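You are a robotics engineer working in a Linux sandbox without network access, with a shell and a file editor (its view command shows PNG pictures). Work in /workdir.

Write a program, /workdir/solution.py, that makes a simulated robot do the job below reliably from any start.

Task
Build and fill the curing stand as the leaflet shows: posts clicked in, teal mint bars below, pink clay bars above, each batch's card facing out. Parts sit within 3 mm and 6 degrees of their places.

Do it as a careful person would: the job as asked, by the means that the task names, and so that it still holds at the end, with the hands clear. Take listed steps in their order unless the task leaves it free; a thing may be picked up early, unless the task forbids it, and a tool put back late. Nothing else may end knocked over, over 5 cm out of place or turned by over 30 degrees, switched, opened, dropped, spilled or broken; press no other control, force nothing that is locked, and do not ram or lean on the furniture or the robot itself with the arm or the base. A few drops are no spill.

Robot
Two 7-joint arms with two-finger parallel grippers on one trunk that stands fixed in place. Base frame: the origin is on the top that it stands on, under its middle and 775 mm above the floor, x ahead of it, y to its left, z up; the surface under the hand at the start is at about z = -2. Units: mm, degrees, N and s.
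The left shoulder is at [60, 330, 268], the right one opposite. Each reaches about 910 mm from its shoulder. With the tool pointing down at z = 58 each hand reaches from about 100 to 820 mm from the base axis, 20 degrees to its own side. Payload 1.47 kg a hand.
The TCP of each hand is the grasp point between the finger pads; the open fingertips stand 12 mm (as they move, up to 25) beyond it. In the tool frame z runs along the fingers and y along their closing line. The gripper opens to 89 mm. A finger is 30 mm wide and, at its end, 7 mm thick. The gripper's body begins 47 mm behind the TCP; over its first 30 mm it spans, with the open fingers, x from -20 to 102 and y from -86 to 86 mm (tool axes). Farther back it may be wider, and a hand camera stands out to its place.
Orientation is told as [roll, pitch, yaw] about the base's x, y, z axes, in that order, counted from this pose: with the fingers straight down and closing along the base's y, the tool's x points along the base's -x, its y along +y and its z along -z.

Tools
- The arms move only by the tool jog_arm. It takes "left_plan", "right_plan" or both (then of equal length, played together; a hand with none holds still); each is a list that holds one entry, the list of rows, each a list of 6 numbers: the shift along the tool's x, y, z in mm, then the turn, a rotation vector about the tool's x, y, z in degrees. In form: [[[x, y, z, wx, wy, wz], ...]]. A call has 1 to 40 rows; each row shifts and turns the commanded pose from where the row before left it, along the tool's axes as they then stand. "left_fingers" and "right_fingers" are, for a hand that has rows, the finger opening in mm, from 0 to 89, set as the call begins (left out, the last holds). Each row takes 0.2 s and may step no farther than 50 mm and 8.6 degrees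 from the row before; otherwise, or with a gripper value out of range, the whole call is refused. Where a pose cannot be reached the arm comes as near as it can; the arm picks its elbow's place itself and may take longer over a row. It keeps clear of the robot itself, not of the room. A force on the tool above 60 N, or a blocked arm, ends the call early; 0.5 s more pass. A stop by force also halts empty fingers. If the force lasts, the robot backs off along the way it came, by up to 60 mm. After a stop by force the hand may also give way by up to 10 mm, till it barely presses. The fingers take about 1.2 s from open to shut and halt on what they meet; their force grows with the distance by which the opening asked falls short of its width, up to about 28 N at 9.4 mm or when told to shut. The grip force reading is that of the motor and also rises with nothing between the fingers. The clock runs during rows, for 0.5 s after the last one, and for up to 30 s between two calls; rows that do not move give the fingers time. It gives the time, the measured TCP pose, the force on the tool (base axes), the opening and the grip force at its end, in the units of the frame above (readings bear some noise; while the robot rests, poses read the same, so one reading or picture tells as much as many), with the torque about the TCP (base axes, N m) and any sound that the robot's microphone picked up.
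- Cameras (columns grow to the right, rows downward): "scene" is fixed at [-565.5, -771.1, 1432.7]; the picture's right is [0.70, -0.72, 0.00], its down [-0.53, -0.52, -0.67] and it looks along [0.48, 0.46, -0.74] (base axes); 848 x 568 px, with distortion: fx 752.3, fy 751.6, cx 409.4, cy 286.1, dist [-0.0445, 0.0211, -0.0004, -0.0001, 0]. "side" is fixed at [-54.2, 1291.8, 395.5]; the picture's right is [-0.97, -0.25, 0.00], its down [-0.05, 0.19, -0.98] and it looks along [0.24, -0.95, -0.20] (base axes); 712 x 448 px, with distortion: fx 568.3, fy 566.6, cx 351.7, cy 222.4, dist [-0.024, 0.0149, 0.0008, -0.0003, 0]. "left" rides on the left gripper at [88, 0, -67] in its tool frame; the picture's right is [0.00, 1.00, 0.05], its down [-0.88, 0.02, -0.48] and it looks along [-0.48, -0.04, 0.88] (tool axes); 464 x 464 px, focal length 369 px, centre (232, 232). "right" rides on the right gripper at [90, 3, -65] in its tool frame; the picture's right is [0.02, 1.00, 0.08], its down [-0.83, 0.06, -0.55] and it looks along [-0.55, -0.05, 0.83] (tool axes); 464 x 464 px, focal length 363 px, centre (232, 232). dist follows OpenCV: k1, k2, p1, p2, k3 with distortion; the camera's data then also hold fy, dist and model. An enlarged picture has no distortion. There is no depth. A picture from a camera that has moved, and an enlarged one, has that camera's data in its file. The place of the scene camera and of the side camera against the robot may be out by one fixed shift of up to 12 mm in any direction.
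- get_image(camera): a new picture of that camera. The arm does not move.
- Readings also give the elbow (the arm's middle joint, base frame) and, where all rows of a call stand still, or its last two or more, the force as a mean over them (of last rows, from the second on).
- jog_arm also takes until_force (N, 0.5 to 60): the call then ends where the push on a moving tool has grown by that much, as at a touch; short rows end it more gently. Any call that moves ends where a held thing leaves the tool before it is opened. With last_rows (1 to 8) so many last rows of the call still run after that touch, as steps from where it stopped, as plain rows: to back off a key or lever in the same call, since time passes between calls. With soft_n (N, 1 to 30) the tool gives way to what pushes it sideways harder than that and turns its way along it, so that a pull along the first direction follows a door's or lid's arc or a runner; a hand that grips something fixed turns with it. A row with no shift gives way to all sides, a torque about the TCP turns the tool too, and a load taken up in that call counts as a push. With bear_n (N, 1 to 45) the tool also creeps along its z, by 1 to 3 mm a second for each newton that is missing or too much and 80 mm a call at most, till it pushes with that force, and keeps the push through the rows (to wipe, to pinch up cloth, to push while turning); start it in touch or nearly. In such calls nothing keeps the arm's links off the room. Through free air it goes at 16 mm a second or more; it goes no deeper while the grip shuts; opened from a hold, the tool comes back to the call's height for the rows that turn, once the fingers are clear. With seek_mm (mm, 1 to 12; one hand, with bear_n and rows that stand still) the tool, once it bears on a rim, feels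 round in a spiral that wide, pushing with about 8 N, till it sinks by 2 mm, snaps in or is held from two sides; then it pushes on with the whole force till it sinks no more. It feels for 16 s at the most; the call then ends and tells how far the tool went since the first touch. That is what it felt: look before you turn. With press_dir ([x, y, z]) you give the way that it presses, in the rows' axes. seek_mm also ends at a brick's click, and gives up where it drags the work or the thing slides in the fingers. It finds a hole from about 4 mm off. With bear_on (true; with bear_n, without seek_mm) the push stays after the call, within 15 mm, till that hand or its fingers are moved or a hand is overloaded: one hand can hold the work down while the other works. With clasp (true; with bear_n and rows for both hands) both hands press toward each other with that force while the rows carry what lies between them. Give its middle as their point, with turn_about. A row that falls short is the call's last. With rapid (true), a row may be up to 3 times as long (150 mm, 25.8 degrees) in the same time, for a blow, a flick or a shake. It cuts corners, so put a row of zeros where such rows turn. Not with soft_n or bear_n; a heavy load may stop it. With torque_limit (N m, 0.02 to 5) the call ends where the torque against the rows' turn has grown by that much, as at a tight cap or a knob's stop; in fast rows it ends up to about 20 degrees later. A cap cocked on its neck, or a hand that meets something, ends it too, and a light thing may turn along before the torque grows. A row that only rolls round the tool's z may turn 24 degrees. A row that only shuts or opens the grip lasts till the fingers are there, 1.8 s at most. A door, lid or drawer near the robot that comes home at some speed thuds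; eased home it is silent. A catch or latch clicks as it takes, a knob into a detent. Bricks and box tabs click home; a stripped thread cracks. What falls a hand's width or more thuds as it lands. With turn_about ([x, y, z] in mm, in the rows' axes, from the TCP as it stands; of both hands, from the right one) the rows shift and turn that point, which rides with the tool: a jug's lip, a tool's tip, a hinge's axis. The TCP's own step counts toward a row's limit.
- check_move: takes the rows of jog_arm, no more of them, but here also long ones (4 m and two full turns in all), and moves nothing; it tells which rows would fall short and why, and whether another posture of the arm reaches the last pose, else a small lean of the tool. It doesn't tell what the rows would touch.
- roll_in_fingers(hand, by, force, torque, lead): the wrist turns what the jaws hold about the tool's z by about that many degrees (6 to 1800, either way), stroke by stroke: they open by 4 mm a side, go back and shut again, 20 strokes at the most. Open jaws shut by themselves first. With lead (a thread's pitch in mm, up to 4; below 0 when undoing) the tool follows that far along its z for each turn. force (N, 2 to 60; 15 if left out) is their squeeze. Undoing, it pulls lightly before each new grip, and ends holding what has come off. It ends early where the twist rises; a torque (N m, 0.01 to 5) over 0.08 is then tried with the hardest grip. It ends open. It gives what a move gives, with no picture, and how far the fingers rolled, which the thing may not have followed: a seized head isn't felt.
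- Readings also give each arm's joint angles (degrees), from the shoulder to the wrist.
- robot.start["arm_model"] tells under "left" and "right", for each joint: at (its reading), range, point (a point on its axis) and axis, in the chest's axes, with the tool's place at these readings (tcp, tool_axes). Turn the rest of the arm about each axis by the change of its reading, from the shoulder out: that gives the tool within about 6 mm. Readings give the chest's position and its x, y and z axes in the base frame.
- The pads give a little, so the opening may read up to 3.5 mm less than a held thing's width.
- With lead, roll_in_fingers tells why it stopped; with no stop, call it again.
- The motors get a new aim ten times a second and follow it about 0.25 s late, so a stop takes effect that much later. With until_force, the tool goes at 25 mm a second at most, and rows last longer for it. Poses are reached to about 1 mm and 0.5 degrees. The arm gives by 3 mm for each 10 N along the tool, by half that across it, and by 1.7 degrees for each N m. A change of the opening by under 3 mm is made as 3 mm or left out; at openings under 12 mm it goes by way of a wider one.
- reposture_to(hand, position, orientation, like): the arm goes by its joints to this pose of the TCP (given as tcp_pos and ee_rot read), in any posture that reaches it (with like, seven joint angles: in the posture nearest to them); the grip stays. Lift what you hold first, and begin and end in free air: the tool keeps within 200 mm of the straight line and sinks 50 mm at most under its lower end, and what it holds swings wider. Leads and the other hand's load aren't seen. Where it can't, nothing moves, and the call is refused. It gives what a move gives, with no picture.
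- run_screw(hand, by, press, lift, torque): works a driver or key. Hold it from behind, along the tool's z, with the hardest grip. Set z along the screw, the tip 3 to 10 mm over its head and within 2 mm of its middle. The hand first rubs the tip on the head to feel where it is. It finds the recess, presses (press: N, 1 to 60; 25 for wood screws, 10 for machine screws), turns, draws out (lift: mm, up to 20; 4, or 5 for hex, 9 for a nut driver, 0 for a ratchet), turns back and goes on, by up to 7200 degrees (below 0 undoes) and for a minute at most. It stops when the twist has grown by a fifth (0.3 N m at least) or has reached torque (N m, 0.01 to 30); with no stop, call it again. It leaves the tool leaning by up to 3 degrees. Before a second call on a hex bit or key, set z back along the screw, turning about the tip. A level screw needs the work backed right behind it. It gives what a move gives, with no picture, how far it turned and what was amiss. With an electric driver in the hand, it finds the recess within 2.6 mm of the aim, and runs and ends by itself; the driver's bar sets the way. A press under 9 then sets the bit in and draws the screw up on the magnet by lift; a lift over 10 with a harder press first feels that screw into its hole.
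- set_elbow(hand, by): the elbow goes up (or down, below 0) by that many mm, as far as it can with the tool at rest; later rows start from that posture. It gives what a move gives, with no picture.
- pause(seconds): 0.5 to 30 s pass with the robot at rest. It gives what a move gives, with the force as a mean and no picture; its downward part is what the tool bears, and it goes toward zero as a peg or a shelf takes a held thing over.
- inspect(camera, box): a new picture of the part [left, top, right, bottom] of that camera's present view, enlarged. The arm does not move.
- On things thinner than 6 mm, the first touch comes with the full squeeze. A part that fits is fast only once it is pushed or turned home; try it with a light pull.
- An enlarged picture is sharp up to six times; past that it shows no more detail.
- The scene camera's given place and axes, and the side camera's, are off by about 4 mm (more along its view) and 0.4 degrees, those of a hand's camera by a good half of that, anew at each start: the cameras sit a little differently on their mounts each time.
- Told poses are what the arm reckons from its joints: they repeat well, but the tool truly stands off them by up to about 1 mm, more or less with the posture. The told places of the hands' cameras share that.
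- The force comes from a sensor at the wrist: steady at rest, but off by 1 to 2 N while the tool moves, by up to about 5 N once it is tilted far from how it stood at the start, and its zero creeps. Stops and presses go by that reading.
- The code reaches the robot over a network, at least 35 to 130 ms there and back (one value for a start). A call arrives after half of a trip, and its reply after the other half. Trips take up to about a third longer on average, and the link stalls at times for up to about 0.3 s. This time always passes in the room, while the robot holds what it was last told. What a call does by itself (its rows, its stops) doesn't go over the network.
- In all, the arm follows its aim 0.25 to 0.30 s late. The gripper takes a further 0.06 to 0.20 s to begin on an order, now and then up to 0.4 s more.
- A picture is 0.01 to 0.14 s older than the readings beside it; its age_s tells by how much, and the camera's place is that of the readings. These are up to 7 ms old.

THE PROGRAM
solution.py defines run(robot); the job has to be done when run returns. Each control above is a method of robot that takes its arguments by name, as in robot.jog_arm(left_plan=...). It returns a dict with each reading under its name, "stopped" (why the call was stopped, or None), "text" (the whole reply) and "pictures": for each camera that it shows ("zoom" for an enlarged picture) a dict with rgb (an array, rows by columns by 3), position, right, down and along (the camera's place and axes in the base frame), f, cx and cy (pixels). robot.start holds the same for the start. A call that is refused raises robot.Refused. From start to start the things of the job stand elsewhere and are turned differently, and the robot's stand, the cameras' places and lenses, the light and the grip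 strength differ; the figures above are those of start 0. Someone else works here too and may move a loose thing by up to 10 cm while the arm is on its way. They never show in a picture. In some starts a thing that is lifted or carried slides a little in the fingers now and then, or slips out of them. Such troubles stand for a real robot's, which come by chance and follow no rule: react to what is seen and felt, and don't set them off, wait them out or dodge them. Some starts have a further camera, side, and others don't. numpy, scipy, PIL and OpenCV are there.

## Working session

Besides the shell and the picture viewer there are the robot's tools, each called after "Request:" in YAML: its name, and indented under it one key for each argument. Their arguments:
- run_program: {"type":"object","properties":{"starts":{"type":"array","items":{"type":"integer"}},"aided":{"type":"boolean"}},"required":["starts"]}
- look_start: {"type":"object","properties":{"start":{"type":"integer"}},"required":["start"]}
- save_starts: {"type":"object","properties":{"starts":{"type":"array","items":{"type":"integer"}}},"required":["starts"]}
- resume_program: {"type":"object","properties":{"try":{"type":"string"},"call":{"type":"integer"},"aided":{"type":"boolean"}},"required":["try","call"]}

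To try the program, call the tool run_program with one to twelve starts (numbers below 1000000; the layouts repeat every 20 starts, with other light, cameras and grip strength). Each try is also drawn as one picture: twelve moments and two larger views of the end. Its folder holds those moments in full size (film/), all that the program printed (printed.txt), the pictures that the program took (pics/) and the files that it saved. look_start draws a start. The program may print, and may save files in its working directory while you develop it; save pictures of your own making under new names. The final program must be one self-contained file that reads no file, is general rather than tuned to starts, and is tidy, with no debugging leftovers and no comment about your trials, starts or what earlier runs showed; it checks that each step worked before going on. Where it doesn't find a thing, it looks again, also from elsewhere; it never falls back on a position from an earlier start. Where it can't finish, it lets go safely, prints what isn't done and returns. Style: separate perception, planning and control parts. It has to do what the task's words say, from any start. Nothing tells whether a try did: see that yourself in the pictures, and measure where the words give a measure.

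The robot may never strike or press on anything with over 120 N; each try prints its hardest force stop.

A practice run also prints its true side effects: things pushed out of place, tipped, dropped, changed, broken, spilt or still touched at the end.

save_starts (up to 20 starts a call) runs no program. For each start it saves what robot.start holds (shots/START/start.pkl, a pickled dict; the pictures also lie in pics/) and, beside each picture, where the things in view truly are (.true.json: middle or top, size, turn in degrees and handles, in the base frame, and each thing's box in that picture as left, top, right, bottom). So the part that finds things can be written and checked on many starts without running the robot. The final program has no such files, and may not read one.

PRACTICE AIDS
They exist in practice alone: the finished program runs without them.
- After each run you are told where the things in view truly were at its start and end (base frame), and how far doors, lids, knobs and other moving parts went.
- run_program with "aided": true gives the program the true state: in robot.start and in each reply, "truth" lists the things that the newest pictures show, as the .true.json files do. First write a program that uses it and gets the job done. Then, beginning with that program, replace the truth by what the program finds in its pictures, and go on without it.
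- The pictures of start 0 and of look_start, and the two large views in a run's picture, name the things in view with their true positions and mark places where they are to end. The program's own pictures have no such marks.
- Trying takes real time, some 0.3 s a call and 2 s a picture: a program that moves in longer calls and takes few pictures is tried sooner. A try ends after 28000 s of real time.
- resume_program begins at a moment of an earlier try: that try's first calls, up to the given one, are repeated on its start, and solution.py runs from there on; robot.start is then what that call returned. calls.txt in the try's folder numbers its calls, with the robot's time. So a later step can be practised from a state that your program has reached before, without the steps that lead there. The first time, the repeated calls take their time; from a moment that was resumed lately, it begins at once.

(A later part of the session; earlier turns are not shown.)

```bash
cd /workdir && wc -l src/*.py && ls dev runs | head -120 && cat mk.sh
```

```text
    18 src/00_head.py
   128 src/10_geometry.py
    50 src/20_robot_model.py
    85 src/21_chain.py
   349 src/22_parts.py
   139 src/30_view.py
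    62 src/31_colours.py
   193 src/32_fit.py
   213 src/33_search.py
   154 src/34_scene.py
    31 src/40_seats.py
   168 src/50_space.py
   250 src/52_transfer.py
   118 src/54_stroke.py
   187 src/60_arm.py
   172 src/62_pilot.py
   101 src/64_fitting.py
   290 src/70_job.py
  2708 total
dev:
armfit.py
ba0.py
base0.py
cal.pkl
dims.py
dims2.py
ed.py
kin0.py
lib.py
mini.py
mont.py
o1.py
ortho0.py
phys_head.py
prof.py
scene0.pkl
scene1.pkl
scene10.pkl
scene11.pkl
scene12.pkl
scene13.pkl
scene14.pkl
scene15.pkl
scene16.pkl
scene17.pkl
scene18.pkl
scene19.pkl
scene2.pkl
scene3.pkl
scene34.pkl
scene4.pkl
scene5.pkl
scene6.pkl
scene7.pkl
scene8.pkl
scene9.pkl
showlog.py
slips.py
smoke.py
sum.py
t_base.py
t_drop.py
t_drop0.py
t_edge.py
t_edge2.py
t_hold.py
t_hold2.py
t_mem.py
t_miss.py
t_next.py
t_plan.py
t_ref.py
t_scene.py
t_search.py
t_stroke.py
t_why.py
t_why2.py
tail_data.py
tail_log.py
tail_phys.py
tail_phys2.py
v_cards.py
v_jars.py
views0.pkl
x_card.py
x_drop.py
x_flip.py
x_flip2.py
x_refuse.py

runs:
002_start0
003_start0
005_start0
006_start0
007_start16
007_start9
008_start0
008_start1
008_start10
008_start2
008_start3
008_start4
008_start5
008_start6
008_start7
008_start8
009_start11
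009_start12
009_start13
009_start14
009_start15
009_start16
009_start17
009_start18
009_start19
009_start34
010_start0
011_start0
012_start0
013_start1
014_start0
014_start13
014_start14
014_start16
014_start8
014_start9
015_start0
016_start10
016_start11
016_start13
016_start14
016_start16
016_start18
016_start2
016_start3
016_start4
016_start5
016_start6
#!/bin/sh
# mk.sh [tail [state.pkl [experiment.py]]]
cd /workdir; cat src/*.py ${1:+dev/$1} > solution.py
[ -n "$2" ] && [ "$2" != "-" ] && python3 -c "
import zlib,base64
print('RESUME =',base64.b64encode(zlib.compress(open('$2','rb').read())))" >> solution.py
[ -n "$3" ] && cat dev/$3 >> solution.py
python3 -c "import solution"
```

```bash
cd /workdir && cat src/00_head.py src/10_geometry.py src/20_robot_model.py src/21_chain.py src/22_parts.py
```

```text
"""Builds and fills the soap curing stand with two arms.

The leaflet's order is kept: mint bars and mint card, posts, upper shelf, clay bars, clay card.
The file has five parts: geometry, part models, perception, planning and control.
Lengths are in mm, angles in degrees, and a pose is a 4 x 4 matrix in the base frame.
"""
import itertools
from contextlib import contextmanager, suppress
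from dataclasses import dataclass, field
from functools import cached_property

import cv2
import numpy as np
from scipy import ndimage
from scipy.optimize import least_squares
from scipy.sparse import csgraph
from scipy.spatial.transform import Rotation

# ======================================================================================
# Geometry
# ======================================================================================

HANDS = ("left", "right")
EX, EY, EZ = np.eye(3)
TOOL_DOWN = np.diag([-1.0, 1.0, -1.0, 1.0])
CORNER_SIGNS = np.array(list(itertools.product((-1.0, 1.0), repeat=3)))


def unit(vectors):
    vectors = np.asarray(vectors, float)
    return vectors / np.maximum(np.linalg.norm(vectors, axis=-1, keepdims=True), 1e-9)


def wrap(angle, period=360.0):
    return (angle + period / 2) % period - period / 2


def heading(vector):
    return float(np.degrees(np.arctan2(vector[1], vector[0])))


def shift(x=0.0, y=0.0, z=0.0):
    pose = np.eye(4)
    pose[:3, 3] = x, y, z
    return pose


def turn(x=0.0, y=0.0, z=0.0):
    """The pose that turns by a rotation vector."""
    pose = np.eye(4)
    pose[:3, :3] = cv2.Rodrigues(np.radians(np.array([x, y, z], float)))[0]
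    return pose


def turn_about(point, x=0.0, y=0.0, z=0.0):
    return shift(*point) @ turn(x, y, z) @ shift(*-point)


def nudge(step):
    """The pose for three shifts and a rotation vector."""
    return shift(*step[:3]) @ turn(*step[3:6])


def inverse(pose):
    result = np.eye(4)
    result[:3, :3] = pose[:3, :3].T
    result[:3, 3] = -pose[:3, :3].T @ pose[:3, 3]
    return result


def step_between(start, end):
    """The six numbers for which start @ nudge(step) is end."""
    relative = inverse(start) @ end
    return np.r_[relative[:3, 3], Rotation.from_matrix(relative[:3, :3]).as_rotvec(degrees=True)]


def blend(start, end, share):
    return start @ nudge(share * step_between(start, end))


def apply(pose, points):
    return np.asarray(points, float) @ pose[:3, :3].T + pose[:3, 3]


def origin(pose):
    return pose[:3, 3]


def level_pose(position, yaw):
    return shift(*position) @ turn(z=yaw)


def levelled(pose):
    return level_pose(origin(pose), heading(pose[:3, 0]))


def tool_pose(position, yaw, pitch=0.0):
    """Fingers down; a positive pitch brings the hand's camera to look more steeply down."""
    return level_pose(position, yaw) @ turn(y=pitch) @ TOOL_DOWN


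def raised(pose, height):
    return shift(z=height) @ pose


def angle_between(a, b):
    return float(np.degrees(np.arccos(np.clip(unit(a) @ unit(b), -1.0, 1.0))))


@dataclass(eq=False)
class Box:
    """A cuboid around the origin of its pose."""
    pose: np.ndarray
    size: np.ndarray

    @classmethod
    def spanning(cls, frame, low, high):
        low, high = np.array(low, float), np.array(high, float)
        return cls(frame @ shift(*(low + high) / 2), abs(high - low))

    def corners(self):
        return apply(self.pose, CORNER_SIGNS * self.size / 2)

    def distance(self, points):
        """Signed distance of points from the surface."""
        beyond = abs((points - origin(self.pose)) @ self.pose[:3, :3]) - self.size / 2
        return np.linalg.norm(np.maximum(beyond, 0), axis=-1) + np.minimum(beyond.max(-1), 0)

    def surface(self, spacing):
        """Points that cover the faces."""
        axes = [np.linspace(-1, 1, max(2, int(np.ceil(side / spacing)) + 1)) for side in self.size]
        grid = np.stack(np.meshgrid(*axes, indexing="ij"), -1).reshape(-1, 3)
        return apply(self.pose, grid[abs(grid).max(1) == 1] * self.size / 2)

    def grown(self, margin):
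        return Box(self.pose, self.size + 2 * margin)

    def moved(self, pose):
        return Box(pose @ self.pose, self.size)


def stack_boxes(boxes):
    return (np.array([box.pose for box in boxes]).reshape(-1, 4, 4),
            np.array([box.size / 2 for box in boxes]).reshape(-1, 3))


# ======================================================================================
# Models of the robot and the parts
# ======================================================================================

FULL_OPENING = 89.0
PAD_WIDTH = 30.0

# Balls that cover an arm: link, centre in the link's frame, radius.
ARM_BALLS = np.array([
    (0, 0, 0, -235, 48), (0, 0, 0, -190, 47), (0, 0, 0, -145, 47), (0, 0, 0, -100, 48),
    (0, 0, 18, -55, 50), (0, 0, -18, -55, 50), (0, 0, 40, 0, 50), (0, 0, -40, 0, 50),
    (1, 0, 22, 60, 48), (1, 0, -22, 60, 48), (1, 0, 0, 120, 52), (1, 0, 0, 170, 48),
    (2, 0, 0, 220, 50), (2, 30, 0, 265, 58), (3, 0, 40, 0, 48), (3, 0, -40, 0, 48),
    (3, -45, 25, 55, 48), (3, -45, -25, 55, 48), (3, -77, 0, 115, 50), (3, -77, 0, 180, 45),
    (4, 0, 0, -105, 45), (4, 0, 0, -50, 50), (5, 0, 33, 0, 44), (5, 0, -33, 0, 44),
    (5, -40, 0, 5, 52), (5, -76, 0, 15, 44), (5, -76, 0, 70, 42)], float)
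COLUMN_BALLS, WRIST_BALLS = slice(0, 12), slice(22, None)
HAND_BALLS = np.array([(0, 0, -120, 56), (0, 0, -70, 58), (0, 55, -50, 36), (0, -55, -50, 36),
                       (0, 32, 0, 34), (0, -32, 0, 34), (90, 0, -78, 30), (58, 0, -105, 20)], float)
MAST_BALLS = np.array([(-22, 0, 25, 58), (-22, 0, 75, 58), (-95, 0, 110, 45), (-150, 0, 110, 40)]
                      + [(-25 - 0.2 * (z - 100), 0, z, 32) for z in range(130, 900, 45)]
                      + [(-130, y, 900, 90) for y in (-50, 50)], float)


def fingertip_depth(opening):
    """How far the fingertips stand beyond the TCP; they swing on links."""
    return np.sqrt(55.0 ** 2 - (opening / 2 - 9.3) ** 2) - 30.0


def finger_boxes(opening):
    """Pads, their backs and the knuckles in the tool frame."""
    tip, inner, boxes = fingertip_depth(opening), opening / 2, []
    for side in (1, -1):
        for half_width, start, end, top, bottom in ((15, 0, 6.5, -39, 0), (9, 5, 12.5, -39, -6),
                                                    (15.5, 1.5, 17, -62, -38)):
            boxes.append(Box.spanning(np.eye(4), (-half_width, side * (inner + start), tip + top),
                                      (half_width, side * (inner + end), tip + bottom)))
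    return boxes


def hand_boxes(opening):
    """Links, body and camera of a gripper in the tool frame."""
    tip, inner = fingertip_depth(opening), opening / 2
    spans = [((-26, -54, -95), (34, 54, -42)), ((-38, -52, -150), (38, 52, -95)),
             ((-57, -22, -119), (-30, 22, -80)), ((68, -22, -100), (112, 22, -52)),
             ((35, -10, -128), (80, 10, -88))]
    spans += [((-8, side * (inner + 12), -86), (8, side * (50 + 0.8 * inner), tip - 50)) for side in (1, -1)]
    return [Box.spanning(np.eye(4), low, high) for low, high in spans]


class Chain:
    """Kinematics of one arm. All methods take stacks of postures, one in each row."""
    LINKS = np.array([[0, 0, 0], [0, 0, 0], [52.5, 0, 293], [-77.5, 0, 342.5],
                      [0, 0, 0], [-76, 0, 97], [0, 0, 150]], float)

    def __init__(self, model, chest):
        self.shoulder = np.array(model["point"][0]) + chest
        self.limits = np.array(model["range"])
        self.sense = np.ones(7)
        self.sense[::2] = np.sign(model["axis"][0][2])

    def frames(self, joints):
        """Axes of each link, and the point where it ends."""
        angles = np.radians(np.atleast_2d(joints) * self.sense)
        axes = np.tile(np.eye(3), (len(angles), 1, 1))
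        point = np.tile(self.shoulder, (len(angles), 1))
        all_axes, ends = [], []
        for index, link in enumerate(self.LINKS):
            a, b = (2, 0) if index % 2 else (0, 1)
            cos, sin = np.cos(angles[:, index, None]), np.sin(angles[:, index, None])
            first, second = axes[:, :, a], axes[:, :, b]
            axes = axes.copy()
            axes[:, :, a], axes[:, :, b] = cos * first + sin * second, cos * second - sin * first
            point = point + axes @ link
            all_axes.append(axes)
            ends.append(point)
        return np.stack(all_axes, 1), np.stack(ends, 1)

    def tool(self, joints):
        axes, ends = self.frames(joints)
        poses = np.tile(np.eye(4), (len(axes), 1, 1))
        poses[:, :3, :3] = axes[:, 6] * [-1, -1, 1]
        poses[:, :3, 3] = ends[:, 6]
        return poses

    def balls(self, joints):
        """Centres of the balls that cover the arm."""
        axes, ends = self.frames(joints)
        links = ARM_BALLS[:, 0].astype(int)
        return ends[:, np.maximum(links - 1, 0)] + np.einsum("nbij,bj->nbi", axes[:, links], ARM_BALLS[:, 1:4])

    def body(self, joints):
        """Centre and radius of each ball that covers the arm and its hand in one posture."""
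        hand = apply(self.tool(joints)[0], HAND_BALLS[:, :3])
        return np.r_[np.c_[self.balls(joints)[0], ARM_BALLS[:, 4]], np.c_[hand, HAND_BALLS[:, 3]]]

    def solve(self, pose, seeds, keep_elbow=False, rounds=25):
        """The postures nearest to the seeds that give the pose, and which of them do."""
        joints = np.array(np.atleast_2d(seeds), float)
        for _ in range(rounds):
            axes, ends = self.frames(joints)
            twist = pose[:3, :3] @ (axes[:, 6] * [-1, -1, 1]).transpose(0, 2, 1)
            error = np.c_[(origin(pose) - ends[:, 6]) / 1000, Rotation.from_matrix(twist).as_rotvec()]
            reached = abs(error).max(1) < 3e-4
            if reached.all():
                break
            spins = np.stack([axes[:, i, :, 1 if i % 2 else 2] for i in range(7)], 1) * self.sense[:, None]
            levers = (ends[:, 6:] - ends[:, [0, 0, 1, 2, 3, 4, 5]]) / 1000
            columns = np.concatenate([np.cross(spins, levers), spins], 2)
            if keep_elbow:
                columns[:, 2] = 0
            normal = columns.transpose(0, 2, 1) @ columns + 2e-5 * np.eye(6)
            change = np.degrees(columns @ np.linalg.solve(normal, error[:, :, None]))[:, :, 0]
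            joints += change / np.maximum(1, abs(change).max(1, keepdims=True) / 25)
        return joints, reached

    def slack(self, joints):
        """How far each joint is from the nearer end of its range."""
        return np.minimum(joints - self.limits[:, 0], self.limits[:, 1] - joints)

    def postures(self, pose):
        """Elbow-up postures for a pose, with the elbow swung out by different amounts."""
        swings = np.array([0, 15, -15, 30, -30, 50, -50, 75, -75], float)
        flange = origin(pose) - self.LINKS[6, 2] * pose[:3, 2] - self.shoulder
        reach = np.hypot(flange[0], flange[1])
        lift, fold = (np.interp(reach, [200, 450, 700], ends) for ends in ([-35, 5, 60], [160, 115, 40]))
        seeds = np.array([[heading(flange) - swing, lift, swing, fold, 0, 180 - lift - fold, 0]
                          for swing in swings]) * self.sense
        local = np.einsum("nij,i->nj", self.tool(seeds)[:, :3, :3], pose[:3, 0])
        seeds[:, 6] = np.degrees(np.arctan2(local[:, 1], local[:, 0])) * self.sense[6]
        joints, reached = self.solve(pose, seeds, keep_elbow=True, rounds=14)
        joints[:, ::2] = wrap(joints[:, ::2])
        return joints[reached & (self.slack(joints).min(1) > 2.5)]


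@dataclass
class Edges:
    """Points on edges. On an outline, outward leads away from the part; elsewhere it is zero."""
    points: np.ndarray
    tangents: np.ndarray
    outward: np.ndarray

    @classmethod
    def join(cls, pieces):
        return cls(*(np.concatenate(column) for column in zip(*(vars(piece).values() for piece in pieces))))

    @classmethod
    def line(cls, start, end, outward=(0, 0, 0), spacing=4.0):
        count = max(2, round(np.linalg.norm(end - start) / spacing))
        points = start + (end - start) * (np.arange(count)[:, None] + 0.8) / (count + 0.6)
        return cls(points, np.tile(unit(end - start), (count, 1)), np.tile(outward, (count, 1)))

    @classmethod
    def circle(cls, centre, radius, count=20):
        angles = np.arange(count) * 2 * np.pi / count
        spokes = np.c_[np.cos(angles), np.sin(angles), np.zeros(count)]
        return cls(centre + radius * spokes, np.cross(EZ, spokes), 0 * spokes)

    @classmethod
    def top_of(cls, box, spacing=4.0):
        corners = box.corners()[[1, 3, 7, 5]]
        return cls.join([cls.line(corners[i - 1], corners[i], spacing=spacing) for i in range(4)])

    @classmethod
    def of_box(cls, box, eye, rounding=0.0, spacing=4.0, creases=True):
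        """The edges that an eye sees of a cuboid with rounded edges."""
        eye, half, pieces = apply(inverse(box.pose), eye), box.size / 2 - rounding, []
        for along, first, second in ((EX, EY, EZ), (EY, EZ, EX), (EZ, EX, EY)):
            for a, b in itertools.product((first, -first), (second, -second)):
                middle = (a + b) * half
                faces_seen = sum((eye - middle) @ face > rounding for face in (a, b))
                outward = unit(np.cross(along, eye - middle)) * (faces_seen == 1)
                outward *= np.sign(outward @ (a + b))
                if faces_seen == 1 or (faces_seen == 2 and creases):
                    middle = middle + rounding * (outward if faces_seen == 1 else unit(a + b))
                    ends = apply(box.pose, [middle - along * half, middle + along * half])
                    pieces.append(cls.line(*ends, box.pose[:3, :3] @ outward, spacing))
        return cls.join(pieces)


def lattice(xs, ys, zs):
    return np.array(list(itertools.product(xs, ys, zs)), float)


@dataclass
class Pinch:
    """A way to hold a part: where the fingertips meet it and along which line they close.

    The part is so wide there, and it reaches so far below that point.
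    """
    point: np.ndarray
    axis: np.ndarray
    width: float
    cost: float
    below: float = np.inf


class Shape:
    """A part as it is drawn, stretched by the scale that is measured on the stand."""
    SOLIDS = []
    PERCH, HEADROOM = 0.0, 90.0
    RESTING = np.array([8.0, 8.0, 0.7, 0.1, 0.1, 10.0])
    SYMMETRIES = LOOKALIKES = [np.eye(4)]
    FREE_STANCES = []

    def __init__(self, scale):
        self.scale = scale
        self.boxes = [self.box(*corners) for corners in self.SOLIDS]

    def box(self, low, high):
        return Box.spanning(np.eye(4), low * self.scale, high * self.scale)

    def circle(self, centre, radius, count=20):
        return Edges.circle(centre * self.scale, radius * self.scale[0], count)

    @cached_property
    def probes(self):
        """Points just inside and just outside of the part."""
        inside = np.concatenate([box.grown(-3.0).surface(22) for box in self.boxes])
        outside = np.concatenate([box.grown(4.0).surface(30) for box in self.boxes])
        return inside, outside[np.min([box.distance(outside) for box in self.boxes], 0) > 3.9]

    def lifted(self, pose):
        """The pose that a part at this one has once the fingers have shut on it."""
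        return pose

    def underside(self, pose):
        return min(apply(pose, box.corners())[:, 2].min() for box in self.boxes)


class Bar(Shape):
    """A soap bar on its long edge, with x across its thickness."""
    HEIGHT = 55.0
    SOLIDS = [((-12.5, -35, -HEIGHT / 2), (12.5, 35, HEIGHT / 2))]
    SYMMETRIES = [np.eye(4), turn(x=180), turn(y=180), turn(z=180)]
    STANCES = [(stance, range(0, 180, 9)) for stance in (np.eye(4), turn(y=90), turn(x=90))]
    FREE_STANCES = [(stance, range(0, 180, 30)) for stance in (np.eye(4), turn(x=90), turn(y=90))]

    def edges(self, eye):
        return Edges.of_box(self.boxes[0], eye, rounding=2.0)

    def pinches(self, up):
        size = self.boxes[0].size
        for axis, width in zip(np.eye(3), size):
            aside = unit(np.cross(up, axis))
            farthest, half_height = max(abs(aside) @ size / 2 - 15, 9), abs(up) @ size / 2
            for along, rise in itertools.product((0, farthest, -farthest), (0, half_height - 15)):
                yield Pinch(along * aside + rise * up, axis, width, abs(along) / 12 + rise / 12, half_height + rise)


class Post(Shape):
    """A round post, from its shoulder down, with the pin above."""
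    RADIUS, LENGTH, PIN_RADIUS, PIN_LENGTH = 8.0, 100.0, 4.8, 19.0
    SOLIDS = [((-7.2, -7.2, -LENGTH), (7.2, 7.2, 0)), ((-4.3, -4.3, 0), (4.3, 4.3, PIN_LENGTH))]
    SYMMETRIES = [turn(z=angle) for angle in range(0, 360, 30)]
    CUP = np.array([(-20, -20, 0), (20, 20, 16)])
    PERCH, HEADROOM = 4.0, 160.0
    STANCES = [(np.eye(4), [0])] + [(turn(y=lean), range(0, 360, step)) for lean, step in ((9, 30), (20, 12), (90, 6))]
    FREE_STANCES = [(np.eye(4), [0]), (turn(y=90), range(0, 360, 90))]

    def edges(self, eye):
        across = unit(np.cross(eye, EZ))
        pieces = [self.circle((0, 0, 0), self.RADIUS), self.circle((0, 0, self.PIN_LENGTH), 2.8, 10),
                  self.circle((0, 0, 1.2 - self.LENGTH), self.RADIUS)]
        for side in (across, -across):
            for radius, low, high in ((self.RADIUS, -self.LENGTH, 0), (self.PIN_RADIUS, 0, 15.7)):
                ends = (radius * side + np.outer([low, high], EZ)) * self.scale
                pieces.append(Edges.line(*ends, side))
        return Edges.join(pieces)

    def pinches(self, up):
        first, across, radius = unit(np.cross(EZ, up + 1e-6 * EX)), up * [1, 1, 0], self.RADIUS * self.scale[0]
        lean = max(np.linalg.norm(across), 0.1)
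        for angle, down in itertools.product(range(0, 180, 15), (27, 45, 63)):
            yield Pinch(-down * EZ - (radius - 2.5) * across, apply(turn(z=angle), first), 2 * radius,
                        down / 18 - 1.5, radius / lean - radius + 2.5)

    @cached_property
    def screens(self):
        return [Box(box.pose, box.size * [0.85, 0.85, 1]) for box in self.boxes]

    @cached_property
    def probes(self):
        heights = np.arange(-80, 0, 15)
        around = np.r_[lattice((-13, 13), [0], heights), lattice([0], (-13, 13), heights), lattice((-9, 9), (-9, 9), [14, 27])]
        return lattice([0], [0], np.arange(-82, 15, 8)) * self.scale, around * self.scale


class Card(Shape):
    """A card above the middle of its lower edge, printed on the side toward -y."""
    WIDTH, HEIGHT = 60.0, 42.0
    SOLIDS = [((-WIDTH / 2, -1.05, 0), (WIDTH / 2, 1.05, HEIGHT))]
    RESTING = np.array([1.0, 0.5, 0.7, 4.0, 0.3, 0.4])
    STANCES = [(np.eye(4), range(0, 180, 3))]
    LOOKALIKES = [turn_about(pivot, x=lean) for pivot in [HEIGHT * EZ] for lean in (0, 20, -20)]
    FLIPS = [(0, 0, 0), (0, 0, 180)]
    COLOURED = lattice(range(-24, 25, 3), [-1], range(18, 36, 3))

    def edges(self, eye):
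        edges = Edges.of_box(self.boxes[0], eye, spacing=3.0)
        return Edges(edges.points, edges.tangents, 0 * edges.outward)

    def pinches(self, up):
        for bite, cost in ((13, 0.0), (9, 1.5)):
            yield Pinch((self.HEIGHT * self.scale[2] - bite) * EZ, EY, self.boxes[0].size[1], cost)

    @cached_property
    def probes(self):
        along = np.arange(-26, 27, 4)
        beside = np.r_[lattice(along[::2], (-8, 8), [self.HEIGHT]), lattice((-42, -37, 37, 42), [0], [self.HEIGHT])]
        return lattice(along, [0], [self.HEIGHT]) * self.scale, beside * self.scale


class WaitingCard(Card):
    """A card in the block that it waits in."""
    SOLIDS = Card.SOLIDS + [((-36, -8, -4), (36, 8, 10))]
    RESTING = np.array([8.0, 8.0, 0.7, 3.0, 0.1, 10.0])
    LOOKALIKES = Shape.LOOKALIKES

    def edges(self, eye):
        return Edges.join([super().edges(eye), Edges.top_of(self.boxes[1])])

    @cached_property
    def block_walls(self):
        return [self.box((-36, side * 1.8, -4), (36, side * 8, 10)) for side in (1, -1)]


class LyingCard(Card):
    """A card that has fallen over. Its lower half has less white print on the colour."""
    RESTING, LOOKALIKES = Shape.RESTING, Shape.LOOKALIKES
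    STANCES = [(turn(x=lean), range(0, span, 6)) for lean, span in ((90, 180), (68, 360))]
    FLIPS = Card.FLIPS + [(180, 0, 0), (0, 180, 0)]
    COLOURED = lattice(range(-24, 25, 2), [-1], range(6, 20, 2))
    OVERHANG, RISE, BITE = 12.5, 48.0, 11.0

    def edges(self, eye):
        return Edges.of_box(self.boxes[0], eye, spacing=3.0, creases=False)

    def lifted(self, pose):
        """One finger raises the upper edge, and the lower edge slides back a little."""
        flat = level_pose(origin(pose), heading(pose[:3, 0])) @ turn(x=90 * np.sign(pose[2, 1]))
        return flat @ shift(z=-6) @ turn(x=-self.RISE * np.sign(pose[2, 1]))

    def pinches(self, up):
        yield Pinch((self.HEIGHT * self.scale[2] - self.BITE) * EZ, EY, self.boxes[0].size[1], 0.0)

    @cached_property
    def probes(self):
        rim = np.r_[lattice((-35, 35), [0], (5, 21, 37)), lattice((-24, -8, 8, 24), [0], (-5, 47))]
        return lattice(np.linspace(-26, 26, 5), [0], np.linspace(4, 38, 4)) * self.scale, rim * self.scale


class Rack(Shape):
    """Two rails with six pockets, and a card holder at the front, toward -y."""
    POCKET_FLOOR, POCKET_DEPTH = 12.0, 9.0
    SLOT_FLOOR, SLOT_MOUTH, SLOT_LINE, SLOT_LENGTH = 4.0, 14.0, -50.0, 61.6
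    POCKETS = np.arange(-110.0, 111.0, 44.0)
    CORNERS = lattice((-150, 150), (30, -30), [0])
    SOLIDS = [((-138, 18, 0), (138, 42, 21)), ((-138, -42, 0), (138, -18, 21)), ((-36, -58, 0), (36, -42, 14))]

    @cached_property
    def dividers(self):
        return [self.box((max(x - 6.7, -136.1), side * 18, 12), (min(x + 6.7, 136.1), side * 35.8, 21.15))
                for x in np.arange(-132, 133, 44) for side in (1, -1)]

    @cached_property
    def fences(self):
        return [self.box((-138, side * 37.2, 12), (138, side * 40.5, 20.2)) for side in (1, -1)]

    @cached_property
    def rails(self):
        return [self.box((-138, side * 18, 0), (138, side * 42, 12)) for side in (1, -1)]

    @cached_property
    def slot(self):
        return self.box((-self.SLOT_LENGTH / 2, self.SLOT_LINE - 1.8, self.SLOT_FLOOR),
                        (self.SLOT_LENGTH / 2, self.SLOT_LINE + 1.8, self.SLOT_MOUTH))

    @cached_property
    def screens(self):
        holder = [self.box((-36, self.SLOT_LINE + side * 1.8, 0), (36, self.SLOT_LINE + side * 8, 14)) for side in (1, -1)]
        return self.dividers + self.fences + self.rails + holder + self.boxes[3:]

    @cached_property
    def marks(self):
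        return Edges.join([Edges.top_of(box, 6.0) for box in self.dividers] + [Edges.top_of(self.boxes[2])]
                          + [Edges.top_of(self.slot, 2.5)])


class Shelf(Rack):
    """The upper shelf, above the middle of its underside."""
    SOLIDS = Rack.SOLIDS + [((side * 138, -42, 0), (side * 163, 42, 12)) for side in (1, -1)]
    HEADROOM = 30.0
    LOOKALIKES = [np.eye(4), turn(z=180)]
    STANCES = [(np.eye(4), range(0, 180, 3))]

    def edges(self, eye):
        holes = [self.circle(corner + 12 * EZ, 5.5, 16) for corner in self.CORNERS]
        frame = [Edges.of_box(box, eye, spacing=9.0) for box in self.rails + self.boxes[3:]]
        return Edges.join([self.marks] + holes + frame)

    def pinches(self, up):
        for middle, width, cost in ((30, 24, 0.0), (-38, 40, 1.5)):
            yield Pinch(np.array([0, middle * self.scale[1], 4.0]), EY, width * self.scale[1], cost)

    @cached_property
    def probes(self):
        inside = np.r_[lattice(np.linspace(-132, 132, 9), (-35, -25, 25, 35), [10]), lattice((-150, 150), (-12, 12), [10])]
        outside = np.r_[lattice((-125, -90, -55, 55, 90, 125), (-52, -7, 7, 52), [10]), lattice((-172, 172), (-25, 0, 25), [10])]
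        return inside * self.scale, outside * self.scale


class Base(Rack):
    """The lower rack, above the middle of the board that is screwed to the table."""
    THICKNESS, SOCKET_DEPTH = 14.0, 14.0
    SOLIDS = Rack.SOLIDS + [((-175, -68, -THICKNESS), (175, 68, 0))]

    def edges(self, eye):
        rings = [self.circle(corner + self.SOCKET_DEPTH * EZ, radius, 24) for corner in self.CORNERS for radius in (11.8, 9.7)]
        screws = [self.circle(spot, 3.6, 12) for spot in lattice((-163, 163), (-57, 57), [0.7])]
        board = Edges.of_box(self.boxes[3], eye, rounding=2.5, spacing=7.0, creases=False)
        return Edges.join([self.marks, board] + rings + screws)

    @cached_property
    def probes(self):
        outside = np.r_[lattice(np.arange(-160, 161, 40), (-75, 75), [-7]), lattice((-182, 182), np.arange(-60, 61, 20), [-7])]
        return lattice(np.linspace(-169, 169, 6), (-63, 0, 63), [-2]) * self.scale, outside * self.scale


class Brink:
    """An edge of the table top, with x leading off it."""
    boxes = []

    def edges(self, eye):
        return Edges.line(-300 * EY, 300 * EY, EX, 8.0)


class Fingertips:
    """The edges of the fingers that their own camera sees, in the tool frame."""
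    LINES = [((-11, 0, -1.5), (11, 0, -1.5), 1.5), ((-14.3, 0, -4), (-14.3, 0, -28), 2.0),
             ((14.4, 2.8, -0.6), (14.4, 5.3, -0.6), 0.3), ((9, 12.6, -9), (9, 12.6, -28), 4.0)]
    boxes = []

    def __init__(self, opening):
        self.corner = np.array([0, opening / 2, fingertip_depth(opening)])

    def edges(self, eye):
        return Edges.join([Edges.line((self.corner + start) * side, (self.corner + end) * side, spacing=spacing)
                           for start, end, spacing in self.LINES for side in ((1, 1, 1), (1, -1, 1))])


@dataclass(eq=False)
class Thing:
    """A part at its place. Its colour is one of those that Colours knows."""
    name: str
    shape: Shape
    colour: str
    pose: np.ndarray = None

    @property
    def boxes(self):
        return [box.moved(self.pose) for box in self.shape.boxes]

    @property
    def screens(self):
        """The cuboids that hide what lies behind the thing."""
        return [box.moved(self.pose) for box in getattr(self.shape, "screens", self.shape.boxes)]

    @property
    def position(self):
        return origin(self.pose)

    @property
    def lifted(self):
        return self.shape.lifted(self.pose)

    @property
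    def middle(self):
        return origin(self.boxes[0].pose)

    def at(self, pose):
        return Thing(self.name, self.shape, self.colour, pose)
```

```bash
cd /workdir && cat src/30_view.py src/31_colours.py src/32_fit.py
```

```text
# ======================================================================================
# Perception: pictures
# ======================================================================================

def camera_pose(picture):
    left, _, right = np.linalg.svd(np.c_[picture["right"], picture["down"], picture["along"]])
    pose = shift(*picture["position"])
    pose[:3, :3] = left @ right
    return pose


@dataclass(eq=False)
class Mount:
    """Where a camera is told to sit on its hand, and the correction found for that."""
    told: np.ndarray = field(default_factory=lambda: np.eye(4))
    correction: np.ndarray = field(default_factory=lambda: np.eye(4))

    @property
    def pose(self):
        return self.told @ self.correction


class View:
    """A picture without distortion, with its camera and the parts of the robot that it shows."""

    def __init__(self, picture, robot_balls, mount=None, opening=None):
        self.focal = np.array([picture["f"], picture.get("fy", picture["f"])], float)
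        self.centre = np.array([picture["cx"], picture["cy"]]) - 0.5
        self.rgb = np.ascontiguousarray(picture["rgb"], np.uint8)
        if np.any(picture.get("dist", 0)):
            self.rgb = cv2.undistort(self.rgb, self.lens, np.array(picture["dist"], float))
        self.size = np.array(self.rgb.shape[1::-1])
        self.told = camera_pose(picture)
        self.mount = mount or Mount()
        self.opening = opening
        self.robot_balls = robot_balls

    @property
    def lens(self):
        return np.c_[np.diag([*self.focal, 0.0])[:, :2], [*self.centre, 1.0]]

    @property
    def on_hand(self):
        return self.opening is not None

    @property
    def pose(self):
        return self.told @ self.mount.correction

    @property
    def eye(self):
        return origin(self.pose)

    @property
    def tool(self):
        return self.told @ inverse(self.mount.told)

    @property
    def matrix(self):
        """From points in the base frame to pixels, both homogeneous."""
        return self.lens @ inverse(self.pose)[:3]

    def project(self, points):
        local = apply(inverse(self.pose), points)
        return local[..., :2] / np.maximum(local[..., 2:], 1e-3) * self.focal + self.centre

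    def rays(self, pixels):
        flat = (np.asarray(pixels, float) - self.centre) / self.focal
        return unit(np.concatenate([flat, np.ones_like(flat[..., :1])], -1) @ self.pose[:3, :3].T)

    def on_level(self, pixels, height):
        rays = self.rays(pixels)
        return self.eye + rays * (height - self.eye[2]) / np.minimum(rays[..., 2:], -1e-3)

    def pixels_per_mm(self, point):
        return self.focal[0] / max(apply(inverse(self.pose), point)[2], 1.0)

    def sample(self, image, pixels):
        """Values of an image at pixel positions of any shape; zero outside."""
        flat = np.clip(pixels, -9, 9999).astype(np.float32).reshape(-1, 2)
        padded = np.resize(flat, (-(-max(len(flat), 1) // 1024), 1024, 2))
        values = cv2.remap(image, padded, None, cv2.INTER_LINEAR)
        return values.reshape(-1, *image.shape[2:])[:len(flat)].reshape(pixels.shape[:-1] + image.shape[2:])

    def paint(self, canvas, points, value=1):
        """Fills the outline of the convex body that has these points."""
        local = apply(inverse(self.pose), points)
        front, behind = local[local[:, 2] >= 15], local[local[:, 2] < 15]
        if len(front) and len(behind):
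            share = (front[:, None, 2:] - 15) / (front[:, None, 2:] - behind[:, 2:])
            front = np.r_[front, (front[:, None] + share * (behind - front[:, None])).reshape(-1, 3)]
        if len(front):
            pixels = front[:, :2] / front[:, 2:] * self.focal + self.centre
            cv2.fillConvexPoly(canvas, cv2.convexHull(np.round(pixels * 8).astype(np.int32)), value, shift=3)
        return canvas

    def cover(self, boxes):
        """Which pixels the boxes cover."""
        canvas = np.zeros(self.rgb.shape[:2], np.uint8)
        for box in boxes:
            self.paint(canvas, box.corners())
        return canvas

    @cached_property
    def clear(self):
        """One where the picture does not show the robot."""
        own = finger_boxes(self.opening) + hand_boxes(self.opening)[-2:] if self.on_hand else []
        robot = self.cover([box.grown(1.0).moved(self.tool) for box in own])
        for ball in self.robot_balls:
            if np.linalg.norm(ball[:3] - self.eye) > 1.2 * ball[3]:
                self.paint(robot, ball[:3] + 1.15 * ball[3] * BALL_POINTS)
        robot[[0, -1]] = robot[:, [0, -1]] = 1
        return (1 - robot).astype(np.float32)

    def shows(self, points):
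        return self.sample(self.clear, self.project(points)) > 0.99

    @cached_property
    def smooth(self):
        return cv2.GaussianBlur(self.rgb.astype(np.float32), (0, 0), 0.9)

    @cached_property
    def colours(self):
        return Colours(self.rgb, self.clear)


BALL_POINTS = unit([step for step in itertools.product((-1, 0, 1), repeat=3) if any(step)])


def hidden(eye, points, boxes):
    """Which points lie behind or inside one of the boxes, seen from the eye."""
    poses, halves = stack_boxes(boxes)
    starts = np.einsum("ki,kij->jk", eye - poses[:, :3, 3], poses[:, :3, :3])[..., None]
    ways = poses[:, :3, :3].transpose(2, 0, 1) @ (points - eye).T + 1e-9
    low, high = (-halves.T[..., None] - starts) / ways, (halves.T[..., None] - starts) / ways
    enter, leave = np.minimum(low, high).max(0), np.maximum(low, high).min(0)
    return ((enter < leave) & (enter < 1) & (leave > 0)).any(0)


def ramp(values, zero, one):
    return np.clip((values - zero) / (one - zero), 0, 1).astype(np.float32)


class Colours:
    """How well each pixel fits each material, once the grey table has set the white balance."""

    def __init__(self, rgb, clear):
        logs = np.log(cv2.GaussianBlur(rgb.astype(np.float32), (0, 0), 0.8) + 6)
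        tint, light = -np.diff(logs, axis=2), logs.mean(2)
        used = clear[::4, ::4] > 0
        tints, lights, cast = tint[::4, ::4][used], light[::4, ::4][used], np.zeros(2)
        for radius in (0.3, 0.15, 0.1):
            apart = np.linalg.norm(tints - cast, axis=1)
            grey = apart <= max(radius, np.percentile(apart, 2))
            cast = np.median(tints[grey], 0)
        self.red, self.yellow = np.moveaxis(tint - cast, 2, 0)
        self.light = light - float(min(np.percentile(lights[grey], 30), np.log(105)))
        self.chroma = np.hypot(self.red, self.yellow)

    @cached_property
    def table(self):
        return ramp(self.chroma, 0.17, 0.09) * ramp(self.light, 0.75, 0.5)

    @cached_property
    def white(self):
        return ramp(self.chroma, 0.27, 0.17) * ramp(self.light, 0.45, 0.7)

    @cached_property
    def mint(self):
        return np.maximum(ramp(self.red, -0.06, -0.22), 0.6 * self.white)

    @cached_property
    def clay(self):
        pink = ramp(self.red, 0.07, 0.18) * ramp(self.yellow - 0.45 * self.red, 0.14, 0.06)
        return np.maximum(pink * ramp(self.light + 2 * self.chroma, 0.3, 0.6), 0.6 * self.white)

    @cached_property
    def wood(self):
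        return ramp(self.chroma, 0.14, 0.26) * ramp(self.yellow - 0.8 * self.red, 0.0, 0.1) * ramp(self.red, 0.0, 0.08)

    @cached_property
    def brown(self):
        warm = ramp(self.red, 0.08, 0.18) * ramp(self.yellow - 0.3 * self.red, -0.02, 0.06)
        return warm * ramp(self.light + 1.5 * self.yellow, 0.85, 0.55)

    @cached_property
    def streak(self):
        """Thin pale lines, such as the edge of a card."""
        raised_light = cv2.morphologyEx(self.light, cv2.MORPH_TOPHAT, np.ones((9, 9)))
        return cv2.dilate(ramp(raised_light, 0.15, 0.4) * ramp(self.chroma, 0.4, 0.25), np.ones((2, 2)))

    @cached_property
    def card(self):
        return np.max([self.mint, self.clay, self.white, self.streak], axis=0)

    def evidence(self, colour):
        """From 1 for that colour to -1 for bare table; other things, which may hide it, lie between."""
        fit = getattr(self, colour)
        return fit - (1 - fit) * (0.3 + 0.7 * self.table)


# ======================================================================================
# Perception: fitting shapes to the edges in pictures
# ======================================================================================

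SCATTER = np.r_[np.zeros((1, 6)), np.random.default_rng(0).normal(size=(250, 6))]
SETTLED = np.array([1.5, 1.5, 1.0, 2.0, 2.0, 2.0])
ASKEW = np.array([8.0, 8.0, 1.5, 3.0, 3.0, 10.0])
LOOSE = np.array([8.0, 8.0, 8.0, 12.0, 12.0, 12.0])
STEADY = np.array([0.8, 0.3, 0.8, 0.3, 0.8, 0.3])
SAGGED = np.array([0.8, 0.3, 2.0, 0.3, 0.8, 0.3])
SLID = np.array([8.0, 0.3, 8.0, 0.3, 15.0, 0.3])
FAR_SLIDES = [(x, 0, z, 0, pitch, 0) for x, z, pitch in itertools.product((-16, 0, 16), (0, 12), (-50, -25, 0, 25, 50))]


class Matches:
    """The steps in a picture that lie near the edges of a thing, with their distances in mm."""

    def __init__(self, view, thing, reach, screens=()):
        edges = thing.shape.edges(apply(inverse(thing.pose), view.eye))
        points = apply(thing.pose, edges.points)
        tangents, outward = (vectors @ thing.pose[:3, :3].T for vectors in (edges.tangents, edges.outward))
        normals = unit(np.cross(tangents, points - view.eye))
        normals[(normals * outward).sum(1) < 0] *= -1
        seen = view.shows(points) & view.shows(points + 1.5 * normals)
        seen[seen] = ~hidden(view.eye, points[seen], [box.grown(-0.9) for box in thing.screens] + list(screens))
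        self.view, self.points, self.normals, self.outline = view, points[seen], normals[seen], outward[seen].any(1)
        self.importance = 0.25 + 0.75 * self.outline
        self.pixels = view.project(self.points)
        across = view.project(self.points + self.normals) - self.pixels
        self.pixel_size = 1 / np.maximum(np.linalg.norm(across, axis=1), 1e-3)
        self.offsets, self.strengths = self.steps(unit(across), reach, thing.colour)

    def steps(self, across, reach, colour):
        count = int(np.clip(reach / self.pixel_size.min(initial=9), 3, 45)) + 3
        ticks = np.arange(-count, count + 1)
        lines = self.pixels[:, None] + ticks[:, None] * across[:, None]
        values = self.view.sample(self.view.smooth, lines)
        slope = np.linalg.norm(values[:, 2:] - values[:, :-2], axis=2)[:, 1:-1]
        before, here, after = slope[:, :-2], slope[:, 1:-1], slope[:, 2:]
        peaks = (here > before) & (here >= after)
        offsets = ticks[3:-3] + peaks * 0.5 * (before - after) / np.minimum(before - 2 * here + after, -1e-6)
        strengths = ramp(here, 5, 25)
        if self.outline.any():
            inside = self.view.sample(getattr(self.view.colours, colour), lines[self.outline])
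            strengths[self.outline] *= 0.08 + 0.92 * ramp(inside[:, :-6] - inside[:, 6:], 0.05, 0.5)
        return offsets * self.pixel_size[:, None], strengths * peaks

    def targets(self, moved, blur):
        """For points that have moved by so much: the step that each is drawn to, and how surely."""
        blur = np.maximum(blur, 0.7 * self.pixel_size)[:, None]
        weights = self.strengths * np.exp(-0.5 * ((self.offsets - moved[:, None]) / blur) ** 2)
        total = weights.sum(1) + 1e-9
        targets = (weights * self.offsets).sum(1) / total
        doubt = (weights * ((self.offsets - targets[:, None]) / blur) ** 2).sum(1) / total
        return targets, total / (total + 0.25), doubt

    def agreement(self):
        """For each point, from 0 to 1, how well a step lies right on it."""
        return np.minimum(self.targets(np.zeros(len(self.points)), 0.6)[1] / 0.75, 1)

    def merit(self, moved, blur):
        """For each column of moves, how many points come to lie near a step."""
        width = max(blur / np.median(self.pixel_size), 1.0)
        near = ndimage.gaussian_filter1d(self.strengths, width, axis=1, mode="constant") * 2.5 * width
        cells = np.rint(moved / self.pixel_size[:, None]).astype(int) + near.shape[1] // 2
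        near = np.take_along_axis(np.pad(near, ((0, 0), (1, 1))), np.clip(cells + 1, 0, near.shape[1] + 1), 1)
        return self.importance @ (near / (near + 0.5))

    def levers(self, frame):
        """How far each point moves across its edge for each of the six nudges of a frame."""
        twists = np.radians(np.cross(self.points - origin(frame), self.normals))
        return np.c_[self.normals @ frame[:3, :3], twists @ frame[:3, :3]]


def solve_matches(matches, levers, spread, pull, reach, guess=0.0):
    """The change of the unknowns that lays the edges on the steps, with pull expected within spread.

    An outline may look a little wide or narrow in each picture, which is solved for as well.
    """
    count = len(spread)
    rows = [np.c_[lever, np.outer(match.outline * match.pixel_size, swell)]
            for match, lever, swell in zip(matches, levers, np.eye(len(matches)))]
    stiffness = 1 / np.r_[spread, np.full(len(matches), 0.35)] ** 2
    pull, change = np.r_[pull, np.zeros(len(matches))], np.zeros(len(stiffness))
    change[:count] = guess
    for blur in np.geomspace(reach / 2, reach / 6, 5):
        normal, drive = np.diag(stiffness), stiffness * pull
        for match, row in zip(matches, rows):
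            target, trust, doubt = match.targets(row @ change, blur)
            trust = trust / (1 + 12 * doubt)
            weight = trust * min(1, 40 / (trust.sum() + 1)) / (0.15 ** 2 + (0.4 * match.pixel_size) ** 2)
            normal, drive = normal + row.T @ (weight[:, None] * row), drive + row.T @ (weight * target)
        change = np.linalg.solve(normal, drive)
    return change[:count]


def fit(thing, views, spread, frame=None, reaches=(6.0, 3.0, 1.5), screens=()):
    """The thing moved onto its edges in the views. It may be off by about spread along and about the frame's axes."""
    frame = levelled(thing.pose) if frame is None else frame
    start, moved = inverse(frame) @ thing.pose, np.zeros(6)
    for reach in reaches:
        matches = [match for match in (Matches(view, thing, reach, screens) for view in views) if len(match.points)]
        levers, guess = [match.levers(frame @ shift(*moved[:3])) for match in matches], np.zeros(6)
        if matches and reach == reaches[0]:
            extent = np.minimum(spread, 0.5 * reach / np.maximum(abs(np.concatenate(levers)).max(0), 1e-3))
            for share in (1.0, 0.4):
                trials = guess + share * SCATTER * extent
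                merits = sum(match.merit(lever @ trials.T, share * reach / 5) for match, lever in zip(matches, levers))
                guess = trials[np.argmax(merits * (1 - 0.01 * ((trials / spread) ** 2).sum(1)))]
            reach = reach / 2
        moved += solve_matches(matches, levers, spread, -moved, reach, guess)
        thing = thing.at(frame @ nudge(moved) @ start)
    return thing


def support(thing, views, screens=()):
    """The share of the thing's edges in sight that the views confirm; outlines count most."""
    matches = [Matches(view, thing, 1.5, screens) for view in views]
    return sum(match.importance @ match.agreement() for match in matches) / (3 + sum(match.importance.sum() for match in matches))


def best_fit(thing, views, screens, spreads, frame=None):
    """The support and the fit nearest to the guess, unless one from a wider search does clearly better."""
    rating, best = -1.0, thing
    for spread, reaches in itertools.product(spreads, ((6.0, 3.0, 1.5), (14.0, 7.0, 3.0, 1.5))):
        if rating < 0.85:
            other = fit(thing, views, spread, frame, reaches, screens)
            other_rating = support(other, views, screens)
            if other_rating > rating + 0.08:
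                rating, best = other_rating, other
    return rating, best


def fit_in_hand(thing, view, screens, pads):
    """A held thing as the view shows it. It may have sagged or turned between the pads; a card shows too little for that."""
    def attempt(start, step, spread, reaches, doubt):
        fitted = fit(start.at(pads @ nudge(step) @ inverse(pads) @ start.pose), [view], spread, pads, reaches, screens)
        return support(fitted, [view], screens) - doubt, fitted

    def best():
        return max(attempts, key=lambda entry: entry[0])

    attempts = [attempt(thing, np.zeros(6), STEADY, (6.0, 3.0, 1.5), 0.0)]
    if not isinstance(thing.shape, Card):
        down = np.r_[unit(-pads[2, :3] * [1, 0, 1]), 0, 0, 0]
        attempts += [attempt(thing, sag * down, SAGGED, (4.0, 1.5), 0.02 + sag / 400) for sag in range(4, 21, 4)]
        attempts += [attempt(best()[1], np.zeros(6), SLID, reaches, 0.08) for reaches in ((6.0, 3.0, 1.5), (14.0, 7.0, 3.0, 1.5))]
    if best()[0] < 0.5:
        attempts += [attempt(thing, step, SLID, (10.0, 5.0, 3.0, 1.5), 0.15) for step in FAR_SLIDES]
    return best()[1]


def staying(thing, views, screens):
    """The support for the thing being still at its place."""
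    return support(fit(thing, views, SETTLED, None, (3.0, 1.5), screens), views, screens)


def in_sight(thing, view, screens):
    """The share of the thing's edges that the view would show."""
    return len(Matches(view, thing, 1.5, screens).points) / len(thing.shape.edges(apply(inverse(thing.pose), view.eye)).points)


def presence(thing, views):
    """From 1, where the views show the thing's colour at its place, to -1 for bare table."""
    points = apply(thing.pose, thing.shape.probes[0])
    return np.mean([view.sample(view.colours.evidence(thing.colour) * view.clear, view.project(points)) for view in views])


def calibrate(base, views, fingertips, reaches):
    """Finds place and scale of the base and corrects the cameras' mounts.

    The views show the base. The fingertips are pairs of a view and the fingers in it.
    """
    mounts = list(dict.fromkeys(view.mount for view, _ in fingertips))
    spread = np.r_[20, 20, 20, 0.03, 0.03, 5, 0.1, 0.1, np.tile([2.0, 2.0, 3.5, 0.25, 0.25, 0.25], len(mounts)),
                   np.full(3 * len(views), 0.5)]
    for reach in reaches:
        matches = [Matches(view, thing, reach) for view, thing in [(view, base) for view in views] + fingertips]
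        levers = []
        for match, chosen in zip(matches, np.eye(len(matches), len(views))):
            stretch = apply(inverse(base.pose), match.points) * (match.normals @ base.pose[:3, :3]) / base.shape.scale
            of_base = np.c_[match.levers(base.pose), stretch[:, :2].sum(1), stretch[:, 2]] * chosen.sum()
            of_mounts = [-match.levers(match.view.pose) * (mount is match.view.mount) for mount in mounts]
            levers.append(np.hstack([of_base, *of_mounts, np.kron(chosen, match.normals)]))
        pull = np.concatenate([step_between(base.pose, levelled(base.pose)), 1 - base.shape.scale[1:],
                               *(step_between(mount.correction, np.eye(4)) for mount in mounts), np.zeros(3 * len(views))])
        change = solve_matches(matches, levers, spread, pull, reach)
        base = Thing(base.name, Base(base.shape.scale + change[[6, 6, 7]]), base.colour, base.pose @ nudge(change))
        for index, mount in enumerate(mounts):
            mount.correction = mount.correction @ nudge(change[8 + 6 * index:])
    return base.at(levelled(base.pose))
```

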